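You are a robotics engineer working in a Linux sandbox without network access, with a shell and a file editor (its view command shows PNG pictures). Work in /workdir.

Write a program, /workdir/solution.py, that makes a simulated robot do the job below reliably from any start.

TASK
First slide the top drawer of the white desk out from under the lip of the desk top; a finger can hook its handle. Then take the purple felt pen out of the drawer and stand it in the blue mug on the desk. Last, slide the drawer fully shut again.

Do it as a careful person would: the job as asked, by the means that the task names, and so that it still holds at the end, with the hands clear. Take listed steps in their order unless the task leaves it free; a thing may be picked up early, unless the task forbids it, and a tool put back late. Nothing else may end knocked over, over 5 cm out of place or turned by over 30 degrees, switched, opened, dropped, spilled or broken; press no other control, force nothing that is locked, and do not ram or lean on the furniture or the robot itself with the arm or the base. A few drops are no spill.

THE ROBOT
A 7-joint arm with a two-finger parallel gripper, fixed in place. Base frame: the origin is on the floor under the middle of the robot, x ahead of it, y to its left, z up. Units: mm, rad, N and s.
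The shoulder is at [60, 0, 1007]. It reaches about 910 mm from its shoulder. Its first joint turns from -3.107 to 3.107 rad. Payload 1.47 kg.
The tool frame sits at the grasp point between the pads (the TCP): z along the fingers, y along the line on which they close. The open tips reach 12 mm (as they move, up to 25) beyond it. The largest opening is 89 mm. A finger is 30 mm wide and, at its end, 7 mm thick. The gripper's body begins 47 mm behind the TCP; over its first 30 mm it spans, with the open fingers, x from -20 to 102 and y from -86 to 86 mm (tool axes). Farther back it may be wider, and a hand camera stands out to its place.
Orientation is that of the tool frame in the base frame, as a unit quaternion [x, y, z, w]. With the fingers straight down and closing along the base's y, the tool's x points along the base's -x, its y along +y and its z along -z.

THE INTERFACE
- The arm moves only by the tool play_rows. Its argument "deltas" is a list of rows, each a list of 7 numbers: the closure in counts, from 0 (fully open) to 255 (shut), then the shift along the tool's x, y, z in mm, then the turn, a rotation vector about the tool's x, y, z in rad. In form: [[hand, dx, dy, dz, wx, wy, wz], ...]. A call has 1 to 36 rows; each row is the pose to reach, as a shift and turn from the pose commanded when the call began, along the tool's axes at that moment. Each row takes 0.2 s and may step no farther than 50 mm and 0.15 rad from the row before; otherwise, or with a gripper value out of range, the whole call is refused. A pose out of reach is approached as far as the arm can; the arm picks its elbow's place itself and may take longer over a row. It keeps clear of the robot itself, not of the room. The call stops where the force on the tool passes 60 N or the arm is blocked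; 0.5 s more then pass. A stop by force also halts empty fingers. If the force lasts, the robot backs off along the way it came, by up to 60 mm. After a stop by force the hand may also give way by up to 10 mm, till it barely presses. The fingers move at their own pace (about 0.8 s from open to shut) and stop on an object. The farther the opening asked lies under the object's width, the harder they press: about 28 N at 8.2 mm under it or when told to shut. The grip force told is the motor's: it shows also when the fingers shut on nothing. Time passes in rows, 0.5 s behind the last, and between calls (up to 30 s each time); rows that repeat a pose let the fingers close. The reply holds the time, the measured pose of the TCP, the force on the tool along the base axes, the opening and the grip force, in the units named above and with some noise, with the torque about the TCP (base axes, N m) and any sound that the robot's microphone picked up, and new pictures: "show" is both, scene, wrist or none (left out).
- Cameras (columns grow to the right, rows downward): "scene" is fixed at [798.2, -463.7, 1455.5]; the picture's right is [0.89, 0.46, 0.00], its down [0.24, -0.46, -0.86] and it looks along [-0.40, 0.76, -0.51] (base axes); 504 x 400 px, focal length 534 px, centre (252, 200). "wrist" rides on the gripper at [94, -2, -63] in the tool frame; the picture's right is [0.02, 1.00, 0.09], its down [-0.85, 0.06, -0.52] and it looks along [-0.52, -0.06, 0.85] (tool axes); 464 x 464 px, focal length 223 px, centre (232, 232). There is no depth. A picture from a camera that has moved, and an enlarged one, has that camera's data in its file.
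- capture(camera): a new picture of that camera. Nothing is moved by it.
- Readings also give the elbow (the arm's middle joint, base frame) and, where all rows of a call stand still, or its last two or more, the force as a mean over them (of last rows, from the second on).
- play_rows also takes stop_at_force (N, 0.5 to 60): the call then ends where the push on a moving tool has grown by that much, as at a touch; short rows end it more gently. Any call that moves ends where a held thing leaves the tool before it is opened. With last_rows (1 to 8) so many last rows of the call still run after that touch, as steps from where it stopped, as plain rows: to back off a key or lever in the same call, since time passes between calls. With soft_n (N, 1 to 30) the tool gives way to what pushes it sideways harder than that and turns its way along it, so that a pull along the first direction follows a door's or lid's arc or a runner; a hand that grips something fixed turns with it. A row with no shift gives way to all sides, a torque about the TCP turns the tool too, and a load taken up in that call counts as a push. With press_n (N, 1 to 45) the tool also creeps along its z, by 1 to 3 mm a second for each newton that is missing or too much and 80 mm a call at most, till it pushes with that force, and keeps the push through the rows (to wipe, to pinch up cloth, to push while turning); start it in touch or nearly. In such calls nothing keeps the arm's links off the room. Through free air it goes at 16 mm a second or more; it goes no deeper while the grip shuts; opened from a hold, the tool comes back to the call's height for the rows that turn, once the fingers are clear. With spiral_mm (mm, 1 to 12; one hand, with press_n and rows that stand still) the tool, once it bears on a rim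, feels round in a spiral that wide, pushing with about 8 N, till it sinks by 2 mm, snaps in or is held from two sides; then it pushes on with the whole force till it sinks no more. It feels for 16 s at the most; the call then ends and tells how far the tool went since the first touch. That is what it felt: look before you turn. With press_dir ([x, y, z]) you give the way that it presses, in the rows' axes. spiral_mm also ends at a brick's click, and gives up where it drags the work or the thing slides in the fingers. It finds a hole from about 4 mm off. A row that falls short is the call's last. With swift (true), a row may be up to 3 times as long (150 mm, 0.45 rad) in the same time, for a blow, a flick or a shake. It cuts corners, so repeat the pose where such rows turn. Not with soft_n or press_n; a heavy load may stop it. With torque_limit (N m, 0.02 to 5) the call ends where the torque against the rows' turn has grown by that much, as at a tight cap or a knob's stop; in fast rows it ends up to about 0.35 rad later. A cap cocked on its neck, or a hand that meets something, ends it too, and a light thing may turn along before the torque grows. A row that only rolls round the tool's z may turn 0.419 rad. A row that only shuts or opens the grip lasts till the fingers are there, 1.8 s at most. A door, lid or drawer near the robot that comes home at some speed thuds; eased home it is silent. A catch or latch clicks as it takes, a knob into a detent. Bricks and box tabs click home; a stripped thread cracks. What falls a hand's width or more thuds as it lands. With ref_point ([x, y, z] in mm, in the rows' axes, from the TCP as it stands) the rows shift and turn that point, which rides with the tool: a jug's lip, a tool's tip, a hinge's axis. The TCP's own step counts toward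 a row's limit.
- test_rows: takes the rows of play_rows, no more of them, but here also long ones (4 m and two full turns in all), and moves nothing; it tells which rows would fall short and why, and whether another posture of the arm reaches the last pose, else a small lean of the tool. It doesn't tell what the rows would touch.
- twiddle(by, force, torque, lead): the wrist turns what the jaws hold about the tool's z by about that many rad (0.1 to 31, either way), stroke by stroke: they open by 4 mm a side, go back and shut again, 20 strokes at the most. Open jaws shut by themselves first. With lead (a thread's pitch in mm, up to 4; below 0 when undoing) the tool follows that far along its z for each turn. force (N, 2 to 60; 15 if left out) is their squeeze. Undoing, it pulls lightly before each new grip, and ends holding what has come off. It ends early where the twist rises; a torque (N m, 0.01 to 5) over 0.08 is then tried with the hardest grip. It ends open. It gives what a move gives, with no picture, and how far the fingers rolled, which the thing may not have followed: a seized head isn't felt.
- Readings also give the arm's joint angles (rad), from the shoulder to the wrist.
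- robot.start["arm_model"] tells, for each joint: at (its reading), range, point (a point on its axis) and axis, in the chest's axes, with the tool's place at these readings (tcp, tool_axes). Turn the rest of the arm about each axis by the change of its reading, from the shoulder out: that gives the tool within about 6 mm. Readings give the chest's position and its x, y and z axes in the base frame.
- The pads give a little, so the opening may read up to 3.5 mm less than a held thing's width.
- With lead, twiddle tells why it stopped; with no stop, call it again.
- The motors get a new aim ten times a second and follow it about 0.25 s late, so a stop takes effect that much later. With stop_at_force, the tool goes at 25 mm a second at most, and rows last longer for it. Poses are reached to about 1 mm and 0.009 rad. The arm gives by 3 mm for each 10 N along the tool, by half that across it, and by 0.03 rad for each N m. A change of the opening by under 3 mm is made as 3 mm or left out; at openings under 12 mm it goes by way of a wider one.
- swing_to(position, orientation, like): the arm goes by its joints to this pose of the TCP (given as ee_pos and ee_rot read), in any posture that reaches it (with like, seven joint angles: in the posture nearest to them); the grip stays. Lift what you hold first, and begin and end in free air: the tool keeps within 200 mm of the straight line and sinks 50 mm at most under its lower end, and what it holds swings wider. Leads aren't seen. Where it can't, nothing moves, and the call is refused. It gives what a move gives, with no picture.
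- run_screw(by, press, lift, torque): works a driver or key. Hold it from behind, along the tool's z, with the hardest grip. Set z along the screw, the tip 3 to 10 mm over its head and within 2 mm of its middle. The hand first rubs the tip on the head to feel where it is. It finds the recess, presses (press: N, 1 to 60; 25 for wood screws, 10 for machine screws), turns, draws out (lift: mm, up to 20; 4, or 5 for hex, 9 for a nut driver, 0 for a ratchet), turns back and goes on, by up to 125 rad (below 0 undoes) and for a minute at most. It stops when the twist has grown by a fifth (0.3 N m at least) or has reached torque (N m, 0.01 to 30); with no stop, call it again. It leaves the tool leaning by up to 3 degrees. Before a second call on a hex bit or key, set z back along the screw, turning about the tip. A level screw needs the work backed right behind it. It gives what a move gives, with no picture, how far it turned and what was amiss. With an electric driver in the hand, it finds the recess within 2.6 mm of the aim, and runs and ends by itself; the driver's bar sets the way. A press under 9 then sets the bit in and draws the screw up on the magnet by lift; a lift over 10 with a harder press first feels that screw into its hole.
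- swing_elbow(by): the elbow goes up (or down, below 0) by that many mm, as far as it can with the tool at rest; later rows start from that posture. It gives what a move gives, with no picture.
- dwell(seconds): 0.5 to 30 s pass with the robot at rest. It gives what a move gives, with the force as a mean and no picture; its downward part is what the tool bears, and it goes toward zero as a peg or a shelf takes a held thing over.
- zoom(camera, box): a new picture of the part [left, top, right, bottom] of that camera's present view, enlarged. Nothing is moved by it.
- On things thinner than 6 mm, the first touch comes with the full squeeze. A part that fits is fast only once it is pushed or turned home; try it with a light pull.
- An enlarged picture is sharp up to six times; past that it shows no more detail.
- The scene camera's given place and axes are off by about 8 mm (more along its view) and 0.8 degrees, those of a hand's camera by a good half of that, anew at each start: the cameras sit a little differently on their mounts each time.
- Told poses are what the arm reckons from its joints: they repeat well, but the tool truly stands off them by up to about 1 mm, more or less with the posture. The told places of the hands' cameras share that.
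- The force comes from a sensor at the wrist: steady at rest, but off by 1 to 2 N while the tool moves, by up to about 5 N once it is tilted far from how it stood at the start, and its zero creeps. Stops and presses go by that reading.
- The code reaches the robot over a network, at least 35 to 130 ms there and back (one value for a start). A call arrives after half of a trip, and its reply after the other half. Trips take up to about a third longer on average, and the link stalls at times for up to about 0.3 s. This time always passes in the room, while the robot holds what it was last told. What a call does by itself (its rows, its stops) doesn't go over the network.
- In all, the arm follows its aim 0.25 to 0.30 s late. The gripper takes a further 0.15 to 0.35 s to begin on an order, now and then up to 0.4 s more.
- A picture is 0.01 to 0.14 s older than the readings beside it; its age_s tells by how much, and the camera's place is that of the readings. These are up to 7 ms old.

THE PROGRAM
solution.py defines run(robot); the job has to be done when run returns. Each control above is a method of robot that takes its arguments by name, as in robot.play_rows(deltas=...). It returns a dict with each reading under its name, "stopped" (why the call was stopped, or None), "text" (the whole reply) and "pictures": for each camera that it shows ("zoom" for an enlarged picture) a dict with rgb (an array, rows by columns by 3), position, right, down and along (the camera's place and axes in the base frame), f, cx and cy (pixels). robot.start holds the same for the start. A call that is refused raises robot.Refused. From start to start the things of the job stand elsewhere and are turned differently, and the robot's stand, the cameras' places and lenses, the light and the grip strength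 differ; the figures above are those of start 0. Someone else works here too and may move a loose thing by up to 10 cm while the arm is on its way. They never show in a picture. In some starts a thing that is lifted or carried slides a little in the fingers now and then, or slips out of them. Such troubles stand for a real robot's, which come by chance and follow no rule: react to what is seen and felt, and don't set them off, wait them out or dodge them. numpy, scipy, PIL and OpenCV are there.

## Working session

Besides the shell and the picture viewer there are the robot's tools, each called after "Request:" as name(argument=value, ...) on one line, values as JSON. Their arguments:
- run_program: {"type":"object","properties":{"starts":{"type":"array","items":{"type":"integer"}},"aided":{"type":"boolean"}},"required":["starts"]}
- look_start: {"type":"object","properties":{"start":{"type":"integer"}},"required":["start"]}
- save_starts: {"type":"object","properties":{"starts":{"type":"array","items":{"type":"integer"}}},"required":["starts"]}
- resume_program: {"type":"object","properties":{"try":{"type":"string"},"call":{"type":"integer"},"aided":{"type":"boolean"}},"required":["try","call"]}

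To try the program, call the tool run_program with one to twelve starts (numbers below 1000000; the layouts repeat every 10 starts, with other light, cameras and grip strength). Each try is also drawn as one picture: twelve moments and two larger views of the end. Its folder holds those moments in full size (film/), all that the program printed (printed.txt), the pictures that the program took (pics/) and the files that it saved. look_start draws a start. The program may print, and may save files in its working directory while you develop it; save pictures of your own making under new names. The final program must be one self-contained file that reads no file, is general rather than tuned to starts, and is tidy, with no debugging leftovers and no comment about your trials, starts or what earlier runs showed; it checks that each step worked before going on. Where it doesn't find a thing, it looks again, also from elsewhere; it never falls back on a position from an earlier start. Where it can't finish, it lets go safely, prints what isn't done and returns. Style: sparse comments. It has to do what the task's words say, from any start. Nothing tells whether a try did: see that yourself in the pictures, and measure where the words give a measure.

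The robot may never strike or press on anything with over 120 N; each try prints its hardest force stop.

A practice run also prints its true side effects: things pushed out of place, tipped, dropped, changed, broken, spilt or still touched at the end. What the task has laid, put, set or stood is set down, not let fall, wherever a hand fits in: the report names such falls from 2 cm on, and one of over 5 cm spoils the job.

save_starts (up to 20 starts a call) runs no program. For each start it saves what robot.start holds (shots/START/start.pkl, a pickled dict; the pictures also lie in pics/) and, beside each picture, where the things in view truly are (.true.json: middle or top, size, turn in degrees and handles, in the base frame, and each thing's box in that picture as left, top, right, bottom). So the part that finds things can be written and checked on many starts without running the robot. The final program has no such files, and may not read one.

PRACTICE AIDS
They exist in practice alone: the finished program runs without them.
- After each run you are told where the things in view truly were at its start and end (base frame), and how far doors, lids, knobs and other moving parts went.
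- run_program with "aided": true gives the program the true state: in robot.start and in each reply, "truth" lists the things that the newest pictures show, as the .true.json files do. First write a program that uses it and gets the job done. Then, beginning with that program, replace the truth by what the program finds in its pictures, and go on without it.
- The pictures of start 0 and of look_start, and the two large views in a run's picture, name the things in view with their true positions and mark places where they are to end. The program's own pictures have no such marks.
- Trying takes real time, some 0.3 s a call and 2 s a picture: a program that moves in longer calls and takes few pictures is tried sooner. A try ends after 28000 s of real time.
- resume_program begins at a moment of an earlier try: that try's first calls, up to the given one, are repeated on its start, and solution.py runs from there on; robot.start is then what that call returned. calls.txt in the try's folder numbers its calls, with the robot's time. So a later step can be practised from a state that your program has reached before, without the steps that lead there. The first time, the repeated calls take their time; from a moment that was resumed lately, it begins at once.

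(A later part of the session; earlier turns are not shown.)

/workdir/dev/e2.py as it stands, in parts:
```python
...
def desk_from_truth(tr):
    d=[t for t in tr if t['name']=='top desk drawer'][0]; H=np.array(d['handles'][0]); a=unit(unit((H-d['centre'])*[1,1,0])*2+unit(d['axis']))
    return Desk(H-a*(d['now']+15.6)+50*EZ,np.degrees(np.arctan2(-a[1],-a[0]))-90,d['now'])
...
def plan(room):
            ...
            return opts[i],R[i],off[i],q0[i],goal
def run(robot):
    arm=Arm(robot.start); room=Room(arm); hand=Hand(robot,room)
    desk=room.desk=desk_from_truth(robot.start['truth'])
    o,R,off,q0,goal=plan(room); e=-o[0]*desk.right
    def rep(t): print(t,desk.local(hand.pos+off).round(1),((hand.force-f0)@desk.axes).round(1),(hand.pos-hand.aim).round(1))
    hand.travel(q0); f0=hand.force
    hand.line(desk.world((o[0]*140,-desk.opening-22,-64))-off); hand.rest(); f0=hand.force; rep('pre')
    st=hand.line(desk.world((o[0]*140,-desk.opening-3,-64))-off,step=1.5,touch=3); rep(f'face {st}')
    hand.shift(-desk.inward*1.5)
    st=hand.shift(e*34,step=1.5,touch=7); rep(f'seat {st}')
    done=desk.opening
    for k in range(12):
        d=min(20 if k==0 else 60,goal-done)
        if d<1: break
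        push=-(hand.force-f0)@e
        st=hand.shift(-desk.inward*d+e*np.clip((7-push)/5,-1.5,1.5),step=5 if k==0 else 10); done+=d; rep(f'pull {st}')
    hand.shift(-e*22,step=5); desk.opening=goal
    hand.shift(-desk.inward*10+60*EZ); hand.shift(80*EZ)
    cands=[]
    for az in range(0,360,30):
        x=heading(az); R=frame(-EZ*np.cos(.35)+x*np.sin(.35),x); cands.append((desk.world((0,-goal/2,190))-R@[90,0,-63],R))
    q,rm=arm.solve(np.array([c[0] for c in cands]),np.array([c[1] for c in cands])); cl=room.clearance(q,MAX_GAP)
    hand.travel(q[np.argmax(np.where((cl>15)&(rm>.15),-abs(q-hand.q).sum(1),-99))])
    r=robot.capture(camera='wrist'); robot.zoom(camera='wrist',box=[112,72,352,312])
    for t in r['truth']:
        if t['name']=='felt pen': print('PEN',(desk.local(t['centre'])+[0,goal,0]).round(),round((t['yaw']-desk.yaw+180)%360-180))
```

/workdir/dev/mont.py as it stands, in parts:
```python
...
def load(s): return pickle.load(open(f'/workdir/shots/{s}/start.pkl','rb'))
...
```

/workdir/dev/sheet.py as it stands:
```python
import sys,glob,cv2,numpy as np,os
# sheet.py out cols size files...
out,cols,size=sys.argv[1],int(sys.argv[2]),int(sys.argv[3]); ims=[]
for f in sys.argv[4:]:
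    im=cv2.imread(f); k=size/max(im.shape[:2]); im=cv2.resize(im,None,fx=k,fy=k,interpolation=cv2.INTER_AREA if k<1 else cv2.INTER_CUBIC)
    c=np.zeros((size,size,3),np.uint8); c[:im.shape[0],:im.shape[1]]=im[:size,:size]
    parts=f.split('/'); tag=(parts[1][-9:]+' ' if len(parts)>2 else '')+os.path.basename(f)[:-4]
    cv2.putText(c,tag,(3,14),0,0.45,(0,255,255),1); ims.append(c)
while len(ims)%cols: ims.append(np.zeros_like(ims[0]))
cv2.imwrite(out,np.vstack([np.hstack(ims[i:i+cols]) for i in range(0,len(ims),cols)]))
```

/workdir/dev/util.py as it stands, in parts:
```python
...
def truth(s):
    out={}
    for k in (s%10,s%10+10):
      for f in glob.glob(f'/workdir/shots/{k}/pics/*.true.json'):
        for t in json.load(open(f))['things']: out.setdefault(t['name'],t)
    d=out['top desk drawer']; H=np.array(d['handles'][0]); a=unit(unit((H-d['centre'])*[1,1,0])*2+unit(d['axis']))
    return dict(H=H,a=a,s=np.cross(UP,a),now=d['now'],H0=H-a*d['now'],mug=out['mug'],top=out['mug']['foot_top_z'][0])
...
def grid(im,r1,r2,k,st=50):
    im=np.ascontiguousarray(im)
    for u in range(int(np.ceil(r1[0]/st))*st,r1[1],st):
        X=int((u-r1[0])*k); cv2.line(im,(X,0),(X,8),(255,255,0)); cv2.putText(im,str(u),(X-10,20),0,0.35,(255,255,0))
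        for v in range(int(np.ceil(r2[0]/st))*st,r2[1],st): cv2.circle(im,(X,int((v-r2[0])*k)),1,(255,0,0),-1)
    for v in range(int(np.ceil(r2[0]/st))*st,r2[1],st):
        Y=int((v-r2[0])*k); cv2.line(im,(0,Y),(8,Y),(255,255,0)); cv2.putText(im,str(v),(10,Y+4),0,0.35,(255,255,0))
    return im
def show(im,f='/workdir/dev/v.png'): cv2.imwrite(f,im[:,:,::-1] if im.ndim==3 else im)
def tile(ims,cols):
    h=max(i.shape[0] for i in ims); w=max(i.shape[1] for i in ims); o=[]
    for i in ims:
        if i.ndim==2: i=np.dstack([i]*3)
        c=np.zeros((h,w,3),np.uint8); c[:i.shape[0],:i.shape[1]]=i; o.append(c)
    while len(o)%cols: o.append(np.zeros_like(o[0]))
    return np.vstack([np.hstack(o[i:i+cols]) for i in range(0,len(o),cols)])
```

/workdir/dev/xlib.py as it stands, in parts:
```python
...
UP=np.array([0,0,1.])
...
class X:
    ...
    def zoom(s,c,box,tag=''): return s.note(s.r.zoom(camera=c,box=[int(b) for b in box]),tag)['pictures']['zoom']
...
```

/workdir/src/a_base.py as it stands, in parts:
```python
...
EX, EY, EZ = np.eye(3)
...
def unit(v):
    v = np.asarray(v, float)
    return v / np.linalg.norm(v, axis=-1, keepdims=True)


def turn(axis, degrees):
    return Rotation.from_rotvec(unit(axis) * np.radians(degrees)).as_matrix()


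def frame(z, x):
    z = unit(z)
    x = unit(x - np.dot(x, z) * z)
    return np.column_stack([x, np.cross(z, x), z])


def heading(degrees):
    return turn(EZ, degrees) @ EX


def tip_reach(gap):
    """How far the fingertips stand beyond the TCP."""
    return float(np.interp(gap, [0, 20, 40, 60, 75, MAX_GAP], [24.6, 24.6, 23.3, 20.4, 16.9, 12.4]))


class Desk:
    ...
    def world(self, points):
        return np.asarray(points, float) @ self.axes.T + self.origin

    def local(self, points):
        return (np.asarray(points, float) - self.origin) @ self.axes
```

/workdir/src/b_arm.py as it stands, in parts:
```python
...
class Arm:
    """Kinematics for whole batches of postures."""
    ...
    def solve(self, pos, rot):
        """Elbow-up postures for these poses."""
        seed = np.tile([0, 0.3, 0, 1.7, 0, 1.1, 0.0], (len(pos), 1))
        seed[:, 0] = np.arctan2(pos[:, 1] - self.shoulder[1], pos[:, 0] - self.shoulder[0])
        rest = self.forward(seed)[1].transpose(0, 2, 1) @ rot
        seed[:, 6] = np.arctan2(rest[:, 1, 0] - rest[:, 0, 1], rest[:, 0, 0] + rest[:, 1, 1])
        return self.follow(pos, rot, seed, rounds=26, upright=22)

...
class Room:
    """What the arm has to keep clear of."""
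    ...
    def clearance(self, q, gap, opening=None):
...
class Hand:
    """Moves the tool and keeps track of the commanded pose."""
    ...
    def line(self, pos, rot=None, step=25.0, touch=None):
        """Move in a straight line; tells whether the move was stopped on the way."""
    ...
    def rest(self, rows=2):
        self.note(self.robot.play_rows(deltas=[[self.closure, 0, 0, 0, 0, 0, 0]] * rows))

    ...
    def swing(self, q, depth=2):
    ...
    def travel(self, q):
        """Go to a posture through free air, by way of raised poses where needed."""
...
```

```bash
cd /workdir; python3 dev/sheet.py dev/v.png 3 560 $(ls runs/010_start*/pics/*_wrist.png | grep -v 000_) runs/010_start*/pics/*zoom.png
```

```text
(no output)
```

View /workdir/dev/v.png

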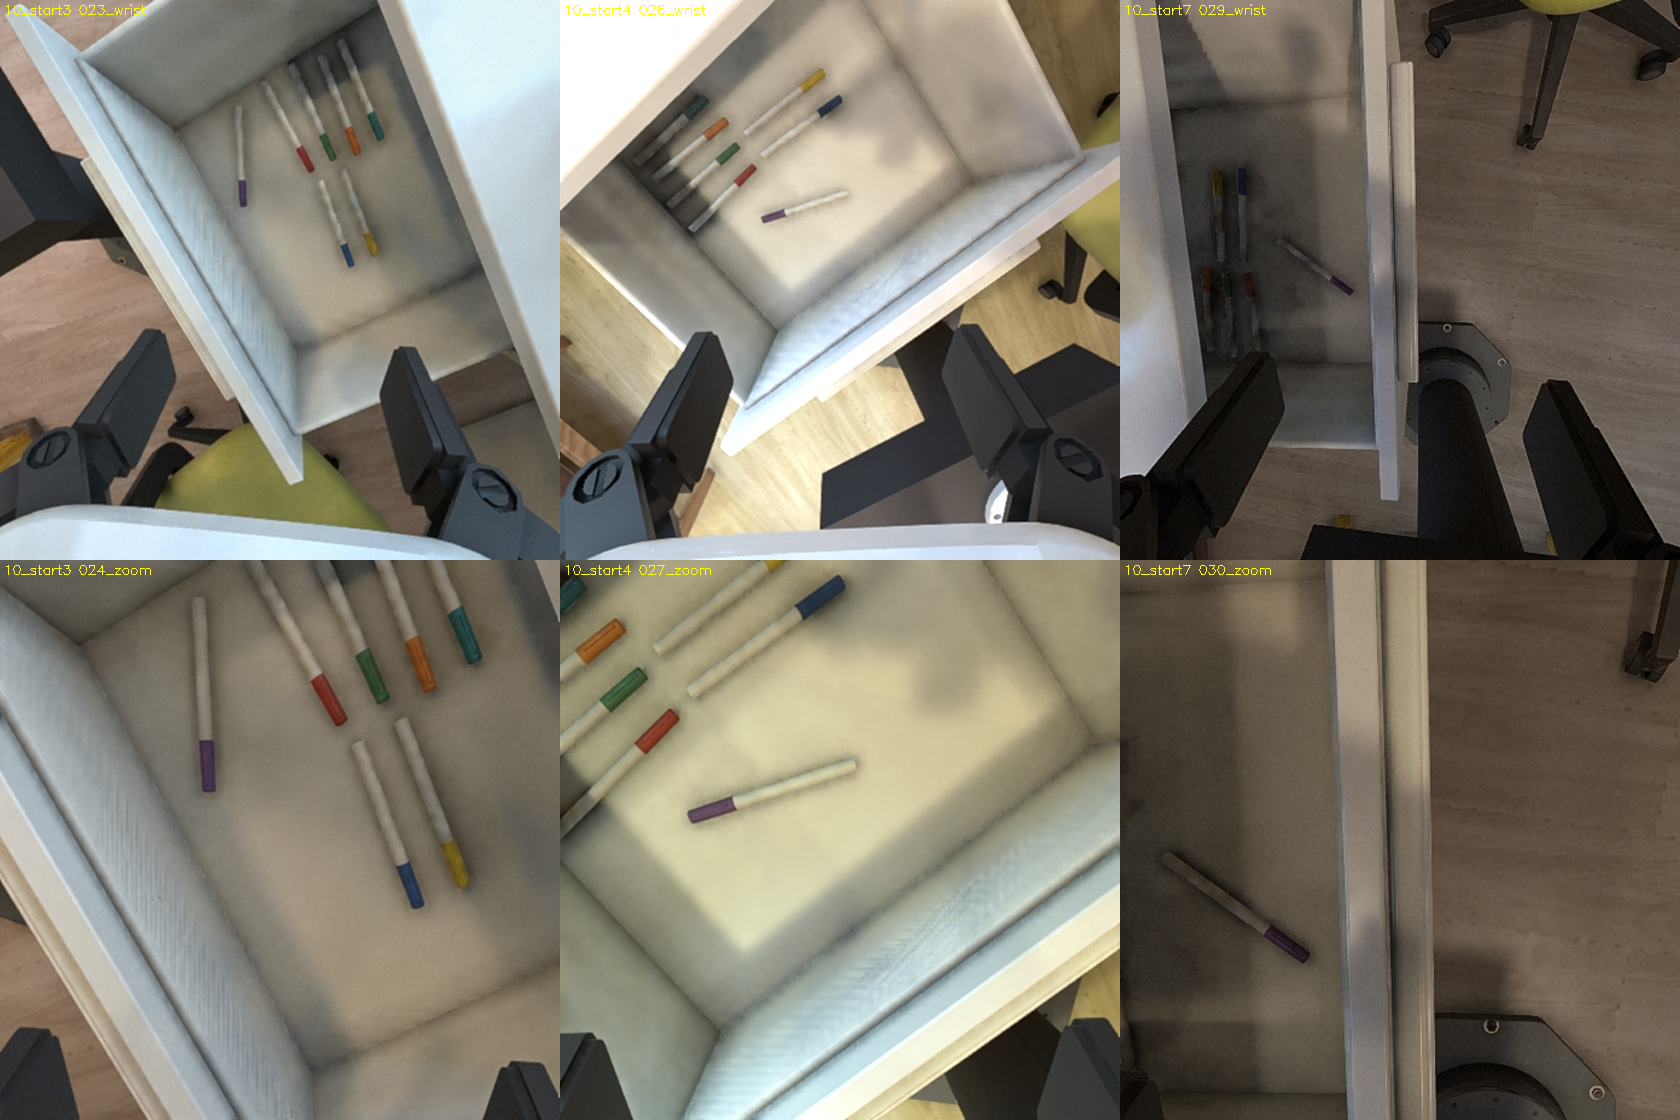

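```bash
cd /workdir; cat > src/c_view.py <<'E'
# ---------------------------------------------------------------- pictures

class View:
    """A picture with its camera. `mount` is the shared correction of the wrist camera's told pose."""

    def __init__(self, picture, hand=None, mount=None):
        self.rgb = np.ascontiguousarray(picture["rgb"], np.uint8)
        self.f, self.centre = float(picture["f"]), np.array([picture["cx"], picture["cy"]]) - 0.5
        self.told_pos = np.array(picture["position"], float)
        self.told_axes = np.column_stack([picture["right"], picture["down"], picture["along"]])
        self.mount = np.zeros(6) if mount is None else mount
        self.shade = np.log(self.rgb.astype(np.float32).mean(2) + 12)
        self.free = np.ones(self.shade.shape, np.uint8)
        if hand is not None:
            self.mask_hand(hand)

    @property
    def pos(self):
        return self.told_pos + self.told_axes @ self.mount[:3]

    @property
    def axes(self):
        return self.told_axes @ cv2.Rodrigues(self.mount[3:])[0]

    def project(self, points):
        p = (points - self.pos) @ self.axes
        depth = p[..., 2:]
        return np.where(depth > 1, self.centre + self.f * p[..., :2] / np.maximum(depth, 1), -1e4)

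    def rays(self, pixels):
        p = (np.asarray(pixels, float) - self.centre) / self.f
        return unit(np.concatenate([p, np.ones_like(p[..., :1])], -1)) @ self.axes.T

    def on_level(self, pixels, z):
        rays = self.rays(pixels)
        return self.pos + rays * (z - self.pos[2]) / np.minimum(rays[..., 2:], -1e-3)

    def mask_hand(self, hand, margin=7):
        inner, tip = hand.gap / 2, tip_reach(hand.gap)
        parts = [((-15, 15), (inner, inner + 15), (tip - 45, tip)),
                 ((-15, 17), (inner, inner + 22), (tip - 60, tip - 38)),
                 ((-15, 17), (inner * 0.7, inner + 48), (-70, -48)),
                 ((-24, 24), (0, 52), (-70, -47))]
        for part, side in itertools.product(parts, (-1, 1)):
            corners = np.array(list(itertools.product(*[(a - margin, b + margin) for a, b in part])))
            pixels = self.project(hand.pos + corners * [1, side, 1] @ hand.rot.T)
            pixels = np.clip(pixels[pixels[:, 0] > -1e4], -9000, 9000).astype(np.int32)
            cv2.fillConvexPoly(self.free, cv2.convexHull(pixels), 0)

    def shows(self, pixels):
        return sample(self.free, pixels, cv2.BORDER_CONSTANT) > 0


def sample(image, pixels, border=cv2.BORDER_REPLICATE):
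    """The image's values at an array of pixel places."""
    flat = np.clip(pixels.reshape(-1, 2), -1e4, 1e4).astype(np.float32)
    padded = np.resize(flat, (-(-len(flat) // 512), 512, 2))
    values = cv2.remap(image, padded, None, cv2.INTER_LINEAR, borderMode=border)
    return values.reshape(-1, *image.shape[2:])[:len(flat)].reshape(pixels.shape[:-1] + image.shape[2:])


class Eyes:
    def __init__(self, robot, hand):
        self.robot, self.hand = robot, hand
        self.mount = np.zeros(6)
        self.first = self.wrist()
        self.offset = (self.first.told_pos - hand.pos) @ hand.rot

    def wrist(self):
        return View(self.robot.capture(camera="wrist")["pictures"]["wrist"], self.hand, self.mount)

    def scene(self):
        return View(self.robot.capture(camera="scene")["pictures"]["scene"])

    def settled(self):
        self.hand.rest(1)
        return self.wrist()

    def enlarged(self, view, centre, radius):
        """The wrist camera's present view, enlarged to a ball round this point."""
        size = np.array(view.shade.shape[::-1])
        half = np.clip(view.f * radius / ((centre - view.pos) @ view.axes[:, 2]), 40, size.min() / 2)
        middle = np.clip(view.project(centre), half, size - half)
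        box = np.r_[middle - half, middle + half].astype(int).tolist()
        return View(self.robot.zoom(camera="wrist", box=box)["pictures"]["zoom"], self.hand, self.mount)

    def look(self, target, eye):
        """Picture the target from near the given place; None where the arm can't get there."""
        hand, arm = self.hand, self.hand.arm
        homeward = unit((arm.shoulder - eye) * [1, 1, 0])
        shifts = [np.zeros(3), 50 * EZ, 140 * homeward, 220 * homeward]
        shifts += [70 * heading(angle) for angle in range(0, 360, 60)]
        pos, rot, cost = [], [], []
        for shift, roll in itertools.product(shifts, range(0, 360, 30)):
            axes = frame(target - eye - shift, heading(roll + 1)) @ turn(EY, 22)
            pos.append(eye + shift - axes @ self.offset)
            rot.append(axes)
            cost.append(np.linalg.norm(shift) / 35 + 4 * (1 + axes[2, 2]))
        q, room = arm.solve(np.array(pos), np.array(rot))
        cost = np.array(cost) + 0.5 * abs(q - hand.q).max(1)
        cost[(room < 0.2) | (hand.room.clearance(q, hand.gap) < 35)] = np.inf
        if not np.isfinite(cost.min()):
            return None
        hand.travel(q[np.argmin(cost)])
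        return self.settled()

    def look_round(self):
        """Four pictures from high above the hand's place, the wrist turning in between."""
        hand, arm = self.hand, self.hand.arm
        out = (hand.aim - arm.shoulder) * [1, 1, 0]
        hand.line(arm.shoulder + out * min(1, 450 / np.linalg.norm(out)) + 225 * EZ, step=35)
        views = []
        for angle in np.array([2.35, 0.8, -0.8, -2.35]) * (1 if hand.q[6] > 0 else -1):
            hand.swing(np.r_[hand.q[:6], angle])
            views.append(self.settled())
        return views
E
python3 - <<'E'
s=open('/workdir/dev/e2.py').read()
s=s[:s.index('def run(robot)')]+'''
def saved_truth():
    import os,glob,json
    n=int(os.getcwd().split('start')[-1])%10
    return sum([json.load(open(f))['things'] for f in sorted(glob.glob(f'/workdir/shots/{n}/pics/*.true.json'))],[])
def run(robot):
    import sys
    out=sys.stdout; sys.stdout=open('log.txt','w'); V={}
    try: run2(robot,V)
    finally: sys.stdout.flush(); sys.stdout=out; pickle.dump({k:[v.__dict__ for v in vs if v] for k,vs in V.items()},open('views.pkl','wb'))
def run2(robot,V):
    arm=Arm(robot.start); room=Room(arm); hand=Hand(robot,room); eyes=Eyes(robot,hand)
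    V['survey']=[eyes.first]+eyes.look_round(); V['scene']=[eyes.scene()]
    tr=saved_truth(); desk=room.desk=desk_from_truth(tr)
    V['near']=[eyes.look(desk.world(t),desk.world(e)) for t,e in (((0,30,0),(0,-60,380)),((-50,-20,-60),(-140,-240,230)),((50,-20,-60),(150,-240,230)))]
    o,R,off,q0,goal=plan(room); e=-o[0]*desk.right
    def rep(t): print(t,desk.local(hand.pos+hand.rot@R.T@off).round(1),((hand.force-f0)@desk.axes).round(1),np.degrees(Rotation.from_matrix(hand.rot@R.T).as_rotvec()@desk.axes).round(1))
    hand.travel(q0); f0=hand.force
    hand.line(desk.world((o[0]*140,-desk.opening-22,-64))-off); hand.rest(); f0=hand.force; rep('pre')
    st=hand.line(desk.world((o[0]*140,-desk.opening-1,-64))-off,step=1.5,touch=3); rep(f'face {st}')
    hand.shift(-desk.inward*2)
    st=hand.shift(e*34,step=1.5,touch=7); rep(f'seat {st}')
    hand.shift(e*4,step=2); rep('press')
    for k in range(20):
        left=goal+desk.local(hand.pos+off)[1]+5
        if left<3: break
        d=min((8,8,12,20,40)[k] if k<5 else 60,left)
        f=hand.force-f0; push=-f@e; pull=f@desk.inward
        st=hand.shift(-desk.inward*d+e*np.clip((7+0.8*pull-push)*.45+(k<2)*2,-2,6),step=5 if k<4 else 10); rep(f'pull {st}')
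    hand.line(hand.pos,step=5)
    hand.shift(-e*22,step=5); desk.opening=goal
    hand.shift(-desk.inward*10+60*EZ); hand.shift(80*EZ)
    V['drawer']=[]
    for X in (90,-90):
        v=eyes.look(desk.world((0,-goal+190,-230)),desk.world((X,-goal*.65,150))); V['drawer']+=[v,eyes.enlarged(v,desk.world((0,-goal+190,-230)),220)]
    m=np.array([t for t in tr if t['name']=='mug'][0]['centre']); V['mug']=[]
    for d in (0,150):
        V['mug'].append(eyes.look(m,m+290*EZ+d*unit((arm.shoulder-m)*[1,1,0])))
'''
open('/workdir/dev/e2.py','w').write(s)
E
cat src/a_base.py src/b_arm.py src/c_view.py dev/e2.py > solution.py
```

```text
(no output)
```

Request:
run_program(starts=[0,1,2,3,4,5,6,7,8,9])

```text
start 0: the program ran to its end; ended at 82 s after 63 calls; force stops 0; side effects: none; picture: runs/011_start0/film.png
truly, at the start (base frame, mm): top desk drawer middle [620.0, 552.0, 586.0], slid to 0.0 (shut 0.0, open 374.0); mug middle [722.0, 362.0, 804.0], turned 78.0 degrees
truly, at the end (base frame, mm): top desk drawer middle [395.0, 309.0, 586.0], slid to 331.7 (shut 0.0, open 374.0); felt pen middle [499.0, 373.0, 526.0], turned 155.0 degrees; mug middle [722.0, 362.0, 804.0], turned 78.0 degrees; packing tape roll middle [519.0, 595.0, 779.0], turned -172.0 degrees; playing card pack middle [768.0, 684.0, 766.0], turned -102.0 degrees
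truly, parts that move: top desk drawer slides from 0 (shut) to 374 (open) mm: 0 at the start, 0 to 331.7 on the way, 331.7 at the end; middle desk drawer slides from 0 (shut) to 374 (open) mm: 0 at the start, 0 to 0 on the way, 0 at the end

start 1: the program ran to its end; ended at 78 s after 60 calls; force stops 0; side effects: none; picture: runs/011_start1/film.png
truly, at the start (base frame, mm): top desk drawer middle [612.0, 515.0, 596.0], slid to 45.9 (shut 0.0, open 374.0); felt pen middle [747.0, 600.0, 536.0], turned -107.0 degrees; mug middle [671.0, 422.0, 814.0], turned 51.0 degrees
truly, at the end (base frame, mm): top desk drawer middle [421.0, 278.0, 596.0], slid to 350.0 (shut 0.0, open 374.0); felt pen middle [556.0, 363.0, 536.0], turned -107.0 degrees; mug middle [671.0, 422.0, 814.0], turned 51.0 degrees; packing tape roll middle [530.0, 592.0, 789.0], turned -127.0 degrees; playing card pack middle [708.0, 581.0, 775.0], turned -109.0 degrees
truly, parts that move: top desk drawer slides from 0 (shut) to 374 (open) mm: 45.9 at the start, 45.9 to 350 on the way, 350 at the end; left chair armrest slides from -30 (shut) to 30 (open) mm: -0.1 at the start, -0.1 to -0.1 on the way, -0.1 at the end

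start 2: the program ran to its end; ended at 71 s after 62 calls; force stops 0; side effects: none; picture: runs/011_start2/film.png
truly, at the start (base frame, mm): top desk drawer middle [695.0, 257.0, 586.0], slid to 0.0 (shut 0.0, open 374.0); mug middle [667.0, 122.0, 804.0], turned -87.0 degrees; packing tape roll middle [574.0, 292.0, 780.0], turned 89.0 degrees
truly, at the end (base frame, mm): top desk drawer middle [466.0, 56.0, 586.0], slid to 304.6 (shut 0.0, open 374.0); felt pen middle [361.0, 48.0, 526.0], turned -66.0 degrees; mug middle [667.0, 122.0, 804.0], turned -87.0 degrees; packing tape roll middle [574.0, 292.0, 780.0], turned 89.0 degrees; playing card pack middle [803.0, 354.0, 765.0], turned -138.0 degrees
truly, parts that move: top desk drawer slides from 0 (shut) to 374 (open) mm: 0 at the start, 0 to 304.6 on the way, 304.6 at the end; middle desk drawer slides from 0 (shut) to 374 (open) mm: 0 at the start, 0 to 0 on the way, 0 at the end; left chair armrest slides from -30 (shut) to 30 (open) mm: -0.1 at the start, -0.1 to -0.1 on the way, -0.1 at the end

start 3: the program ran to its end; ended at 68 s after 61 calls; force stops 0; side effects: none; picture: runs/011_start3/film.png
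truly, at the start (base frame, mm): top desk drawer middle [249.0, 613.0, 581.0], slid to 70.4 (shut 0.0, open 374.0); felt pen middle [134.0, 523.0, 520.0], turned -25.0 degrees; mug middle [284.0, 663.0, 798.0], turned -117.0 degrees; packing tape roll middle [115.0, 598.0, 774.0], turned -69.0 degrees
truly, at the end (base frame, mm): top desk drawer middle [250.0, 449.0, 581.0], slid to 235.0 (shut 0.0, open 374.0); felt pen middle [136.0, 359.0, 520.0], turned -25.0 degrees; mug middle [284.0, 663.0, 798.0], turned -117.0 degrees; packing tape roll middle [115.0, 598.0, 774.0], turned -69.0 degrees; playing card pack middle [261.0, 877.0, 760.0], turned -86.0 degrees
truly, parts that move: top desk drawer slides from 0 (shut) to 374 (open) mm: 70.4 at the start, 66.9 to 235.3 on the way, 235 at the end

start 4: the program ran to its end; ended at 84 s after 63 calls; force stops 0; side effects: none; picture: runs/011_start4/film.png
truly, at the start (base frame, mm): top desk drawer middle [707.0, 66.0, 594.0], slid to 30.2 (shut 0.0, open 374.0); felt pen middle [678.0, 91.0, 534.0], turned 76.0 degrees; mug middle [844.0, -130.0, 812.0], turned 52.0 degrees
truly, at the end (base frame, mm): 
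truly, parts that move: top desk drawer slides from 0 (shut) to 374 (open) mm: 30.2 at the start, 30.2 to 250.7 on the way, 250.7 at the end; left chair armrest slides from -30 (shut) to 30 (open) mm: -0.1 at the start, -0.1 to -0.1 on the way, -0.1 at the end

start 5: the program crashed; ended at 21 s after 24 calls; force stops 0; side effects: none; picture: runs/011_start5/film.png
truly, at the start (base frame, mm): top desk drawer middle [507.0, 236.0, 583.0], slid to 36.4 (shut 0.0, open 374.0); mug middle [779.0, 403.0, 801.0], turned -23.0 degrees; packing tape roll middle [452.0, 165.0, 776.0], turned -78.0 degrees; playing card pack middle [570.0, 374.0, 763.0], turned -106.0 degrees
truly, at the end (base frame, mm): top desk drawer middle [507.0, 236.0, 583.0], slid to 36.4 (shut 0.0, open 374.0); mug middle [779.0, 403.0, 801.0], turned -23.0 degrees; packing tape roll middle [452.0, 165.0, 776.0], turned -78.0 degrees
truly, parts that move: top desk drawer slides from 0 (shut) to 374 (open) mm: 36.4 at the start, 36.4 to 36.4 on the way, 36.4 at the end
Traceback (most recent call last):
  File "solution.py", line 458, in run
    try: run2(robot,V)
         ~~~~^^^^^^^^^
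  File "solution.py", line 467, in run2
    hand.travel(q0); f0=hand.force
    ~~~~~~~~~~~^^^^
  File "solution.py", line 302, in travel
    raise Failed("there is no clear way for the arm")
<run_path>.Failed: there is no clear way for the arm

start 6: the program ran to its end; ended at 79 s after 61 calls; force stops 0; side effects: none; picture: runs/011_start6/film.png
truly, at the start (base frame, mm): top desk drawer middle [601.0, -231.0, 580.0], slid to 50.8 (shut 0.0, open 374.0); felt pen middle [654.0, -154.0, 520.0], turned -67.0 degrees; mug middle [802.0, -432.0, 798.0], turned -22.0 degrees
truly, at the end (base frame, mm): 
truly, parts that move: top desk drawer slides from 0 (shut) to 374 (open) mm: 50.8 at the start, 50.8 to 269.6 on the way, 269.6 at the end

start 7: the program ran to its end; ended at 78 s after 63 calls; force stops 0; side effects: none; picture: runs/011_start7/film.png
truly, at the start (base frame, mm): top desk drawer middle [465.0, 476.0, 599.0], slid to 0.0 (shut 0.0, open 374.0); mug middle [661.0, 571.0, 816.0], turned -28.0 degrees; packing tape roll middle [441.0, 397.0, 792.0], turned -90.0 degrees
truly, at the end (base frame, mm): 
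truly, parts that move: top desk drawer slides from 0 (shut) to 374 (open) mm: 0 at the start, 0 to 356.5 on the way, 356.5 at the end

start 8: the program crashed; ended at 23 s after 24 calls; force stops 0; side effects: none; picture: runs/011_start8/film.png
truly, at the start (base frame, mm): top desk drawer middle [534.0, -105.0, 586.0], slid to 0.0 (shut 0.0, open 374.0); mug middle [821.0, -161.0, 804.0], turned 38.0 degrees; packing tape roll middle [469.0, -57.0, 780.0], turned -152.0 degrees
truly, at the end (base frame, mm): top desk drawer middle [534.0, -105.0, 586.0], slid to 0.0 (shut 0.0, open 374.0); mug middle [821.0, -161.0, 804.0], turned 38.0 degrees; packing tape roll middle [469.0, -57.0, 780.0], turned -152.0 degrees
truly, parts that move: top desk drawer slides from 0 (shut) to 374 (open) mm: 0 at the start, 0 to 0 on the way, 0 at the end
Traceback (most recent call last):
  File "solution.py", line 458, in run
    try: run2(robot,V)
         ~~~~^^^^^^^^^
  File "solution.py", line 467, in run2
    hand.travel(q0); f0=hand.force
    ~~~~~~~~~~~^^^^
  File "solution.py", line 302, in travel
    raise Failed("there is no clear way for the arm")
<run_path>.Failed: there is no clear way for the arm

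start 9: the program ran to its end; ended at 75 s after 62 calls; force stops 0; side effects: none; picture: runs/011_start9/film.png
truly, at the start (base frame, mm): top desk drawer middle [695.0, -278.0, 591.0], slid to 0.0 (shut 0.0, open 374.0); mug middle [584.0, -407.0, 808.0], turned -36.0 degrees
truly, at the end (base frame, mm): top desk drawer middle [381.0, -259.0, 591.0], slid to 314.5 (shut 0.0, open 374.0); felt pen middle [481.0, -328.0, 531.0], turned 73.0 degrees; mug middle [584.0, -407.0, 808.0], turned -36.0 degrees; packing tape roll middle [590.0, -214.0, 785.0], turned -155.0 degrees; playing card pack middle [779.0, -331.0, 770.0], turned -131.0 degrees
truly, parts that move: top desk drawer slides from 0 (shut) to 374 (open) mm: 0 at the start, 0 to 315.2 on the way, 314.5 at the end; middle desk drawer slides from 0 (shut) to 374 (open) mm: 0 at the start, 0 to 0 on the way, 0 at the end; left chair armrest slides from -30 (shut) to 30 (open) mm: -0.1 at the start, -0.1 to -0.1 on the way, -0.1 at the end
```

```bash
cd /workdir; for s in 0 1 2 3 4 6 9; do echo -n "$s: "; tail -2 runs/011_start$s/log.txt | head -1; done; cat runs/011_start7/log.txt
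cat >> dev/util.py <<'E'
def load_src(*names):
    import types
    m=types.ModuleType('S'); src='\n'.join(open(f).read() for f in sorted(glob.glob('/workdir/src/*.py')))
    open('/tmp/S.py','w').write(src); exec(compile(src,'/tmp/S.py','exec'),m.__dict__); return m
def views(S,d):
    out={}
    for k,vs in pickle.load(open(d+'/views.pkl','rb')).items():
        out[k]=[]
        for v in vs:
            o=S.View.__new__(S.View); o.__dict__.update(v); out[k].append(o)
    return out
def true_desk(S,s):
    T=truth(s); a=T['a']; return S.Desk(T['H0']-a*15.6+50*UP,np.degrees(np.arctan2(-a[1],-a[0]))-90,T['now'])
def rect(S,v,O,e1,e2,r1,r2,k):
    U,V=np.meshgrid(np.arange(r1[0],r1[1],1/k),np.arange(r2[0],r2[1],1/k)); return S.sample(v.rgb,v.project(O+U[...,None]*e1+V[...,None]*e2))
E
python3 - <<'E'
import sys; sys.path.insert(0,'/workdir/dev')
from util import *
S=load_src(); ims=[]
for s,o in {0:331.7,1:350,2:304.6,3:235,4:250.7,6:269.6,7:356.5,9:314.5}.items():
    V=views(S,f'runs/011_start{s}'); d=true_desk(S,s)
    im=grid(rect(S,V['drawer'][1],d.world((0,-o,-233)),d.right,-d.inward,(-220,220),(-450,20),1),(-220,220),(-450,20),1); cv2.putText(im,str(s),(400,50),0,1,(255,0,0),2); ims.append(im)
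show(tile(ims,4))
E
```

```text
0: pull False [ 116.8 -319.2  -65.2] [ 26.8  23.6 -15.5] [-0.4 -0.4 -1.4]
1: pull False [ 114.5 -309.4  -64. ] [ 26.3  23.8 -13.8] [-0.4 -0.4 -1. ]
2: pull False [ 115.4 -270.5  -64.2] [15.   8.7 -7.6] [-0.6 -0.2 -0.6]
3: pull False [ 115.8 -222.2  -64.5] [ 8.3  0.1 -3.7] [-0.3 -0.2 -1. ]
4: pull False [ 116.4 -239.9  -63.8] [11.8  5.1 -4.5] [-0.2 -0.1 -0.9]
6: pull False [ 116.7 -260.7  -64.2] [15.8  9.9 -7.1] [-0.4 -0.1 -0.4]
9: pull False [ 116.2 -272.4  -64.2] [10.3  1.9 -5.2] [-0.1 -0.2 -0.6]
free 355 goal 355 (-1, 45, 45, -1) 0.31 11.0 [ 0.4  0.2 -0.   2.8  2.6  0.6  0.1] [-0.1  0.3 -0.6  2.5  1.3  1.   0.4] 9
pre [-140.4  -22.3  -64.1] [0. 0. 0.] [0.2 0.2 0. ]
face True [-140.5   -3.5  -63.7] [-0.  -2.2  0.5] [0.1 0.2 0.1]
seat True [-116.3   -4.3  -64.6] [-2.8  1.5  1. ] [0.  0.4 0.3]
press [-116.3   -4.3  -64.7] [-7.   1.   0.8] [0.  0.2 0.4]
pull False [-116.3   -4.3  -64.7] [-10.8  13.5  -0.3] [ 0.1 -0.1  0.8]
pull False [-116.3   -9.1  -64.5] [-17.2  20.    1.5] [0.2 0.1 1.4]
pull False [-116.2  -20.9  -64.5] [-21.1  20.3   3.8] [0.3 0.3 1.7]
pull False [-116.3  -40.5  -64.5] [-22.2  20.1   5.9] [0.3 0.3 1.9]
pull False [-116.4  -81.1  -64.5] [-24.3  20.7   8. ] [0.4 0.5 1.9]
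pull False [-116.6 -141.8  -64.6] [-23.1  20.    9.8] [0.5 0.7 1.8]
pull False [-116.7 -199.9  -64.6] [-23.8  20.3  12.2] [0.7 0.8 1.8]
pull False [-117.1 -259.4  -64.9] [-24.9  20.1  10.5] [0.9 0.9 1.5]
pull False [-117.  -319.5  -64.6] [-25.9  20.4  12. ] [1.2 0.8 1.5]
pull False [-117.1 -360.9  -65. ] [-25.2  20.3  11.7] [1.1 0.8 1.2]
```

View /workdir/dev/v.png

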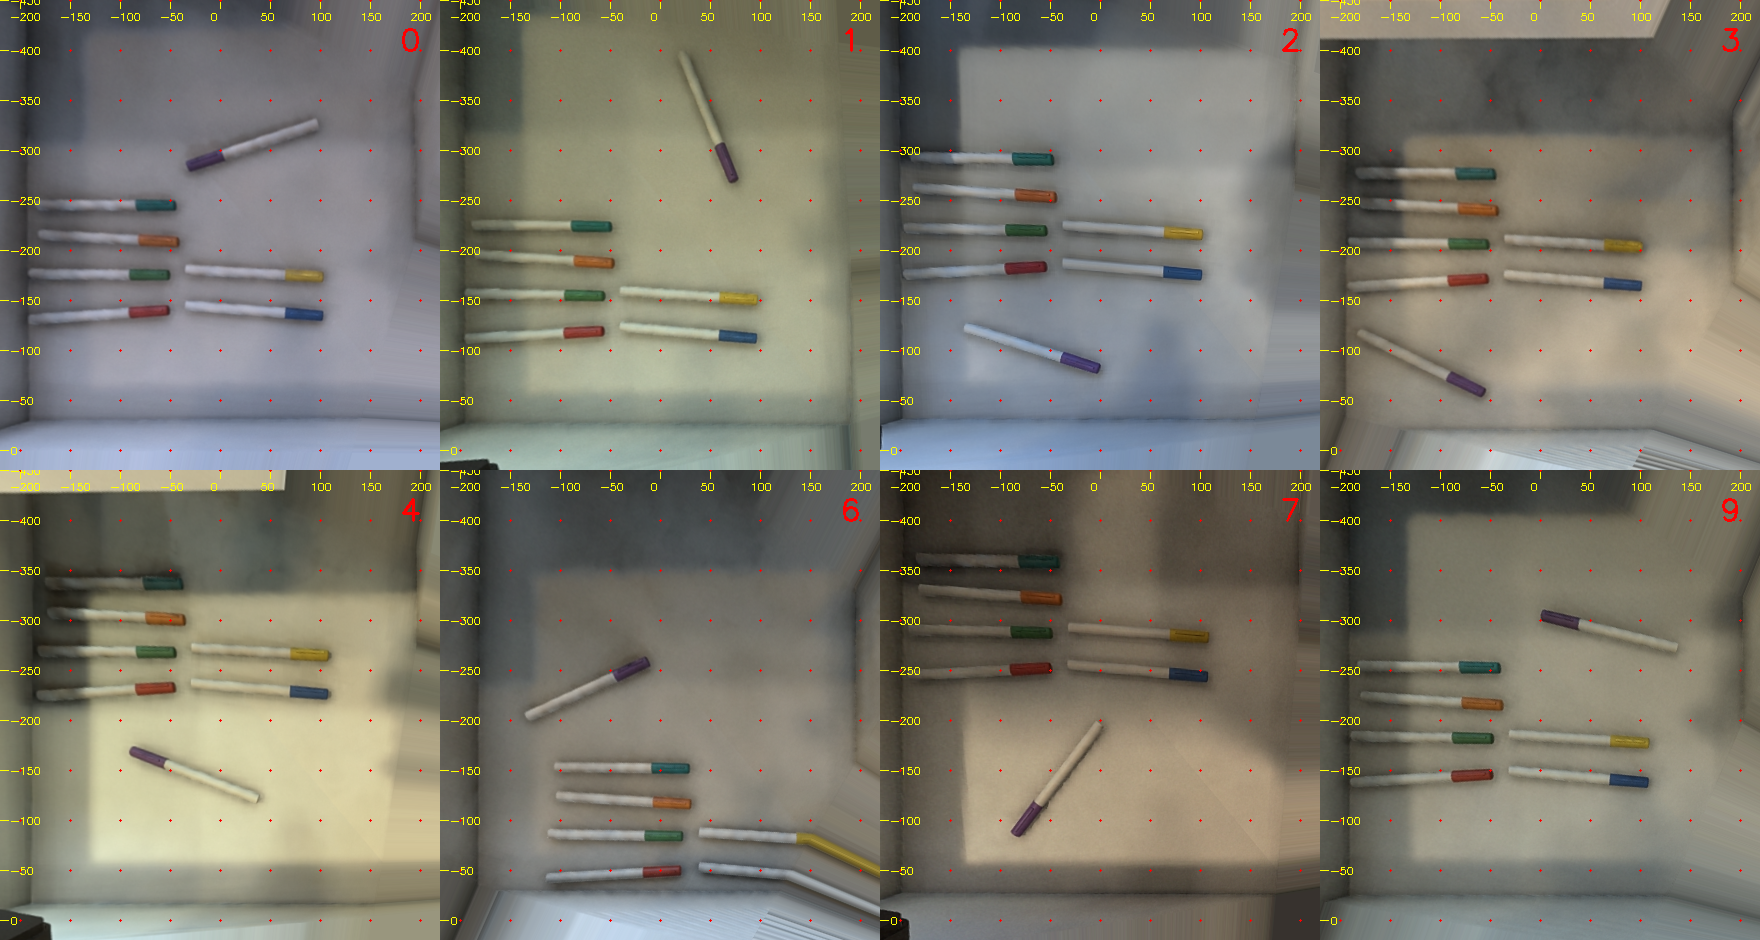

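```bash
cd /workdir; cat > src/d_calib.py <<'E'
def mount_correction(views):
    """The wrist camera's shift and turn on its bracket, from features seen in several pictures."""
    sift, matcher = cv2.SIFT_create(1200, contrastThreshold=0.02), cv2.BFMatcher()
    contrast = cv2.createCLAHE(2.0, (4, 4))
    features = []
    for view in views:
        grey = contrast.apply(cv2.cvtColor(view.rgb, cv2.COLOR_RGB2GRAY))
        keys, marks = sift.detectAndCompute(grey, cv2.erode(view.free, np.ones((9, 9))))
        if len(keys) > 10:
            features.append((view, view.rays([key.pt for key in keys]) @ view.axes, marks))
    pairs = []
    for (a, rays_a, marks_a), (b, rays_b, marks_b) in itertools.combinations(features, 2):
        good = [m for m, n in matcher.knnMatch(marks_a, marks_b, k=2) if m.distance < 0.75 * n.distance]
        if good and np.linalg.norm(a.told_pos - b.told_pos) > 50:
            pairs.append((a, rays_a[[m.queryIdx for m in good]], b, rays_b[[m.trainIdx for m in good]]))

    def misses(mount):
        twist, found = cv2.Rodrigues(mount[3:])[0], [np.zeros(0)]
        for a, rays_a, b, rays_b in pairs:
            base = unit(b.told_pos - a.told_pos + (b.told_axes - a.told_axes) @ mount[:3])
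            one, two = rays_a @ (a.told_axes @ twist).T, rays_b @ (b.told_axes @ twist).T
            spread = np.sqrt(2.001 - (one @ base) ** 2 - (two @ base) ** 2)
            found.append(a.f * (np.cross(one, two) @ base) / spread)
        return np.concatenate(found)

    usual = np.array([3, 3, 3, 0.006, 0.006, 0.006])
    mount = np.zeros(6)
    for gate in (8, 2.5, 1.2):
        kept = abs(misses(mount)) < gate

        def residuals(x):
            miss = misses(x * usual)[kept]
            return np.r_[miss / np.sqrt(1 + (2 * miss / gate) ** 2) / 0.5, x]

        mount = least_squares(residuals, mount / usual).x * usual
    return mount
E
cat > dev/t_cal.py <<'E'
from util import *
S=load_src(); ims=[]
for s in range(10):
    V=views(S,f'/workdir/runs/011_start{s}'); t=time.time()
    vs=V['survey']+V['near']; m=S.mount_correction(vs); t=time.time()-t
    m2=S.mount_correction(V['survey'][:3]+V['near'][:2]+V.get('mug',[])+V.get('drawer',[])[::2])
    f=lambda m:(m[:3].round(1).tolist(),np.degrees(m[3:]).round(2).tolist())
    print(s,len(vs),f(m),f(m2),round(t,1))
    if s in (1,7,8): ims+=[v.rgb*(0.6+0.4*v.free[...,None]) for v in V['near']]+[V['survey'][2].rgb]
show(tile(ims,4))
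E
python3 dev/t_cal.py
```

```text
0 8 ([3.5, 1.7, -6.9], [0.02, -0.48, 0.38]) ([4.0, 3.8, -7.7], [0.02, -0.39, 0.2]) 1.0
1 8 ([-1.7, -3.7, -0.9], [-0.12, 0.52, -0.18]) ([-3.5, -0.7, -1.3], [0.02, 0.51, 0.05]) 0.9
2 8 ([2.4, -1.5, 4.6], [0.43, 0.69, 0.21]) ([1.6, -2.2, 3.8], [0.4, 0.72, 0.23]) 0.8
3 8 ([-1.7, 1.6, -0.4], [-0.06, -0.44, -0.05]) ([-1.2, -1.1, -0.4], [-0.12, -0.49, 0.03]) 0.8
4 8 ([-4.7, -0.5, 0.6], [-0.58, -0.51, -0.13]) ([-4.3, 0.7, 3.2], [-0.48, -0.53, -0.16]) 0.8
5 8 ([2.1, 1.4, -0.7], [0.83, -0.23, -0.48]) ([1.8, -1.7, -0.1], [0.73, -0.28, -0.25]) 0.9
6 8 ([1.9, 0.3, -7.2], [-0.48, 0.05, 0.03]) ([1.3, 2.9, -4.3], [-0.35, 0.06, 0.11]) 0.8
7 8 ([-2.4, 0.5, 1.4], [0.14, 0.19, 0.33]) ([4.9, 0.1, -0.9], [0.04, 0.06, -0.06]) 1.0
8 8 ([3.2, -2.0, -1.3], [0.11, -0.41, -0.28]) ([1.0, -4.6, -1.9], [-0.01, -0.29, -0.38]) 0.8
9 8 ([2.4, 3.4, 5.1], [0.17, 0.16, -0.18]) ([2.4, 2.7, 5.1], [0.13, 0.17, -0.13]) 0.8
```

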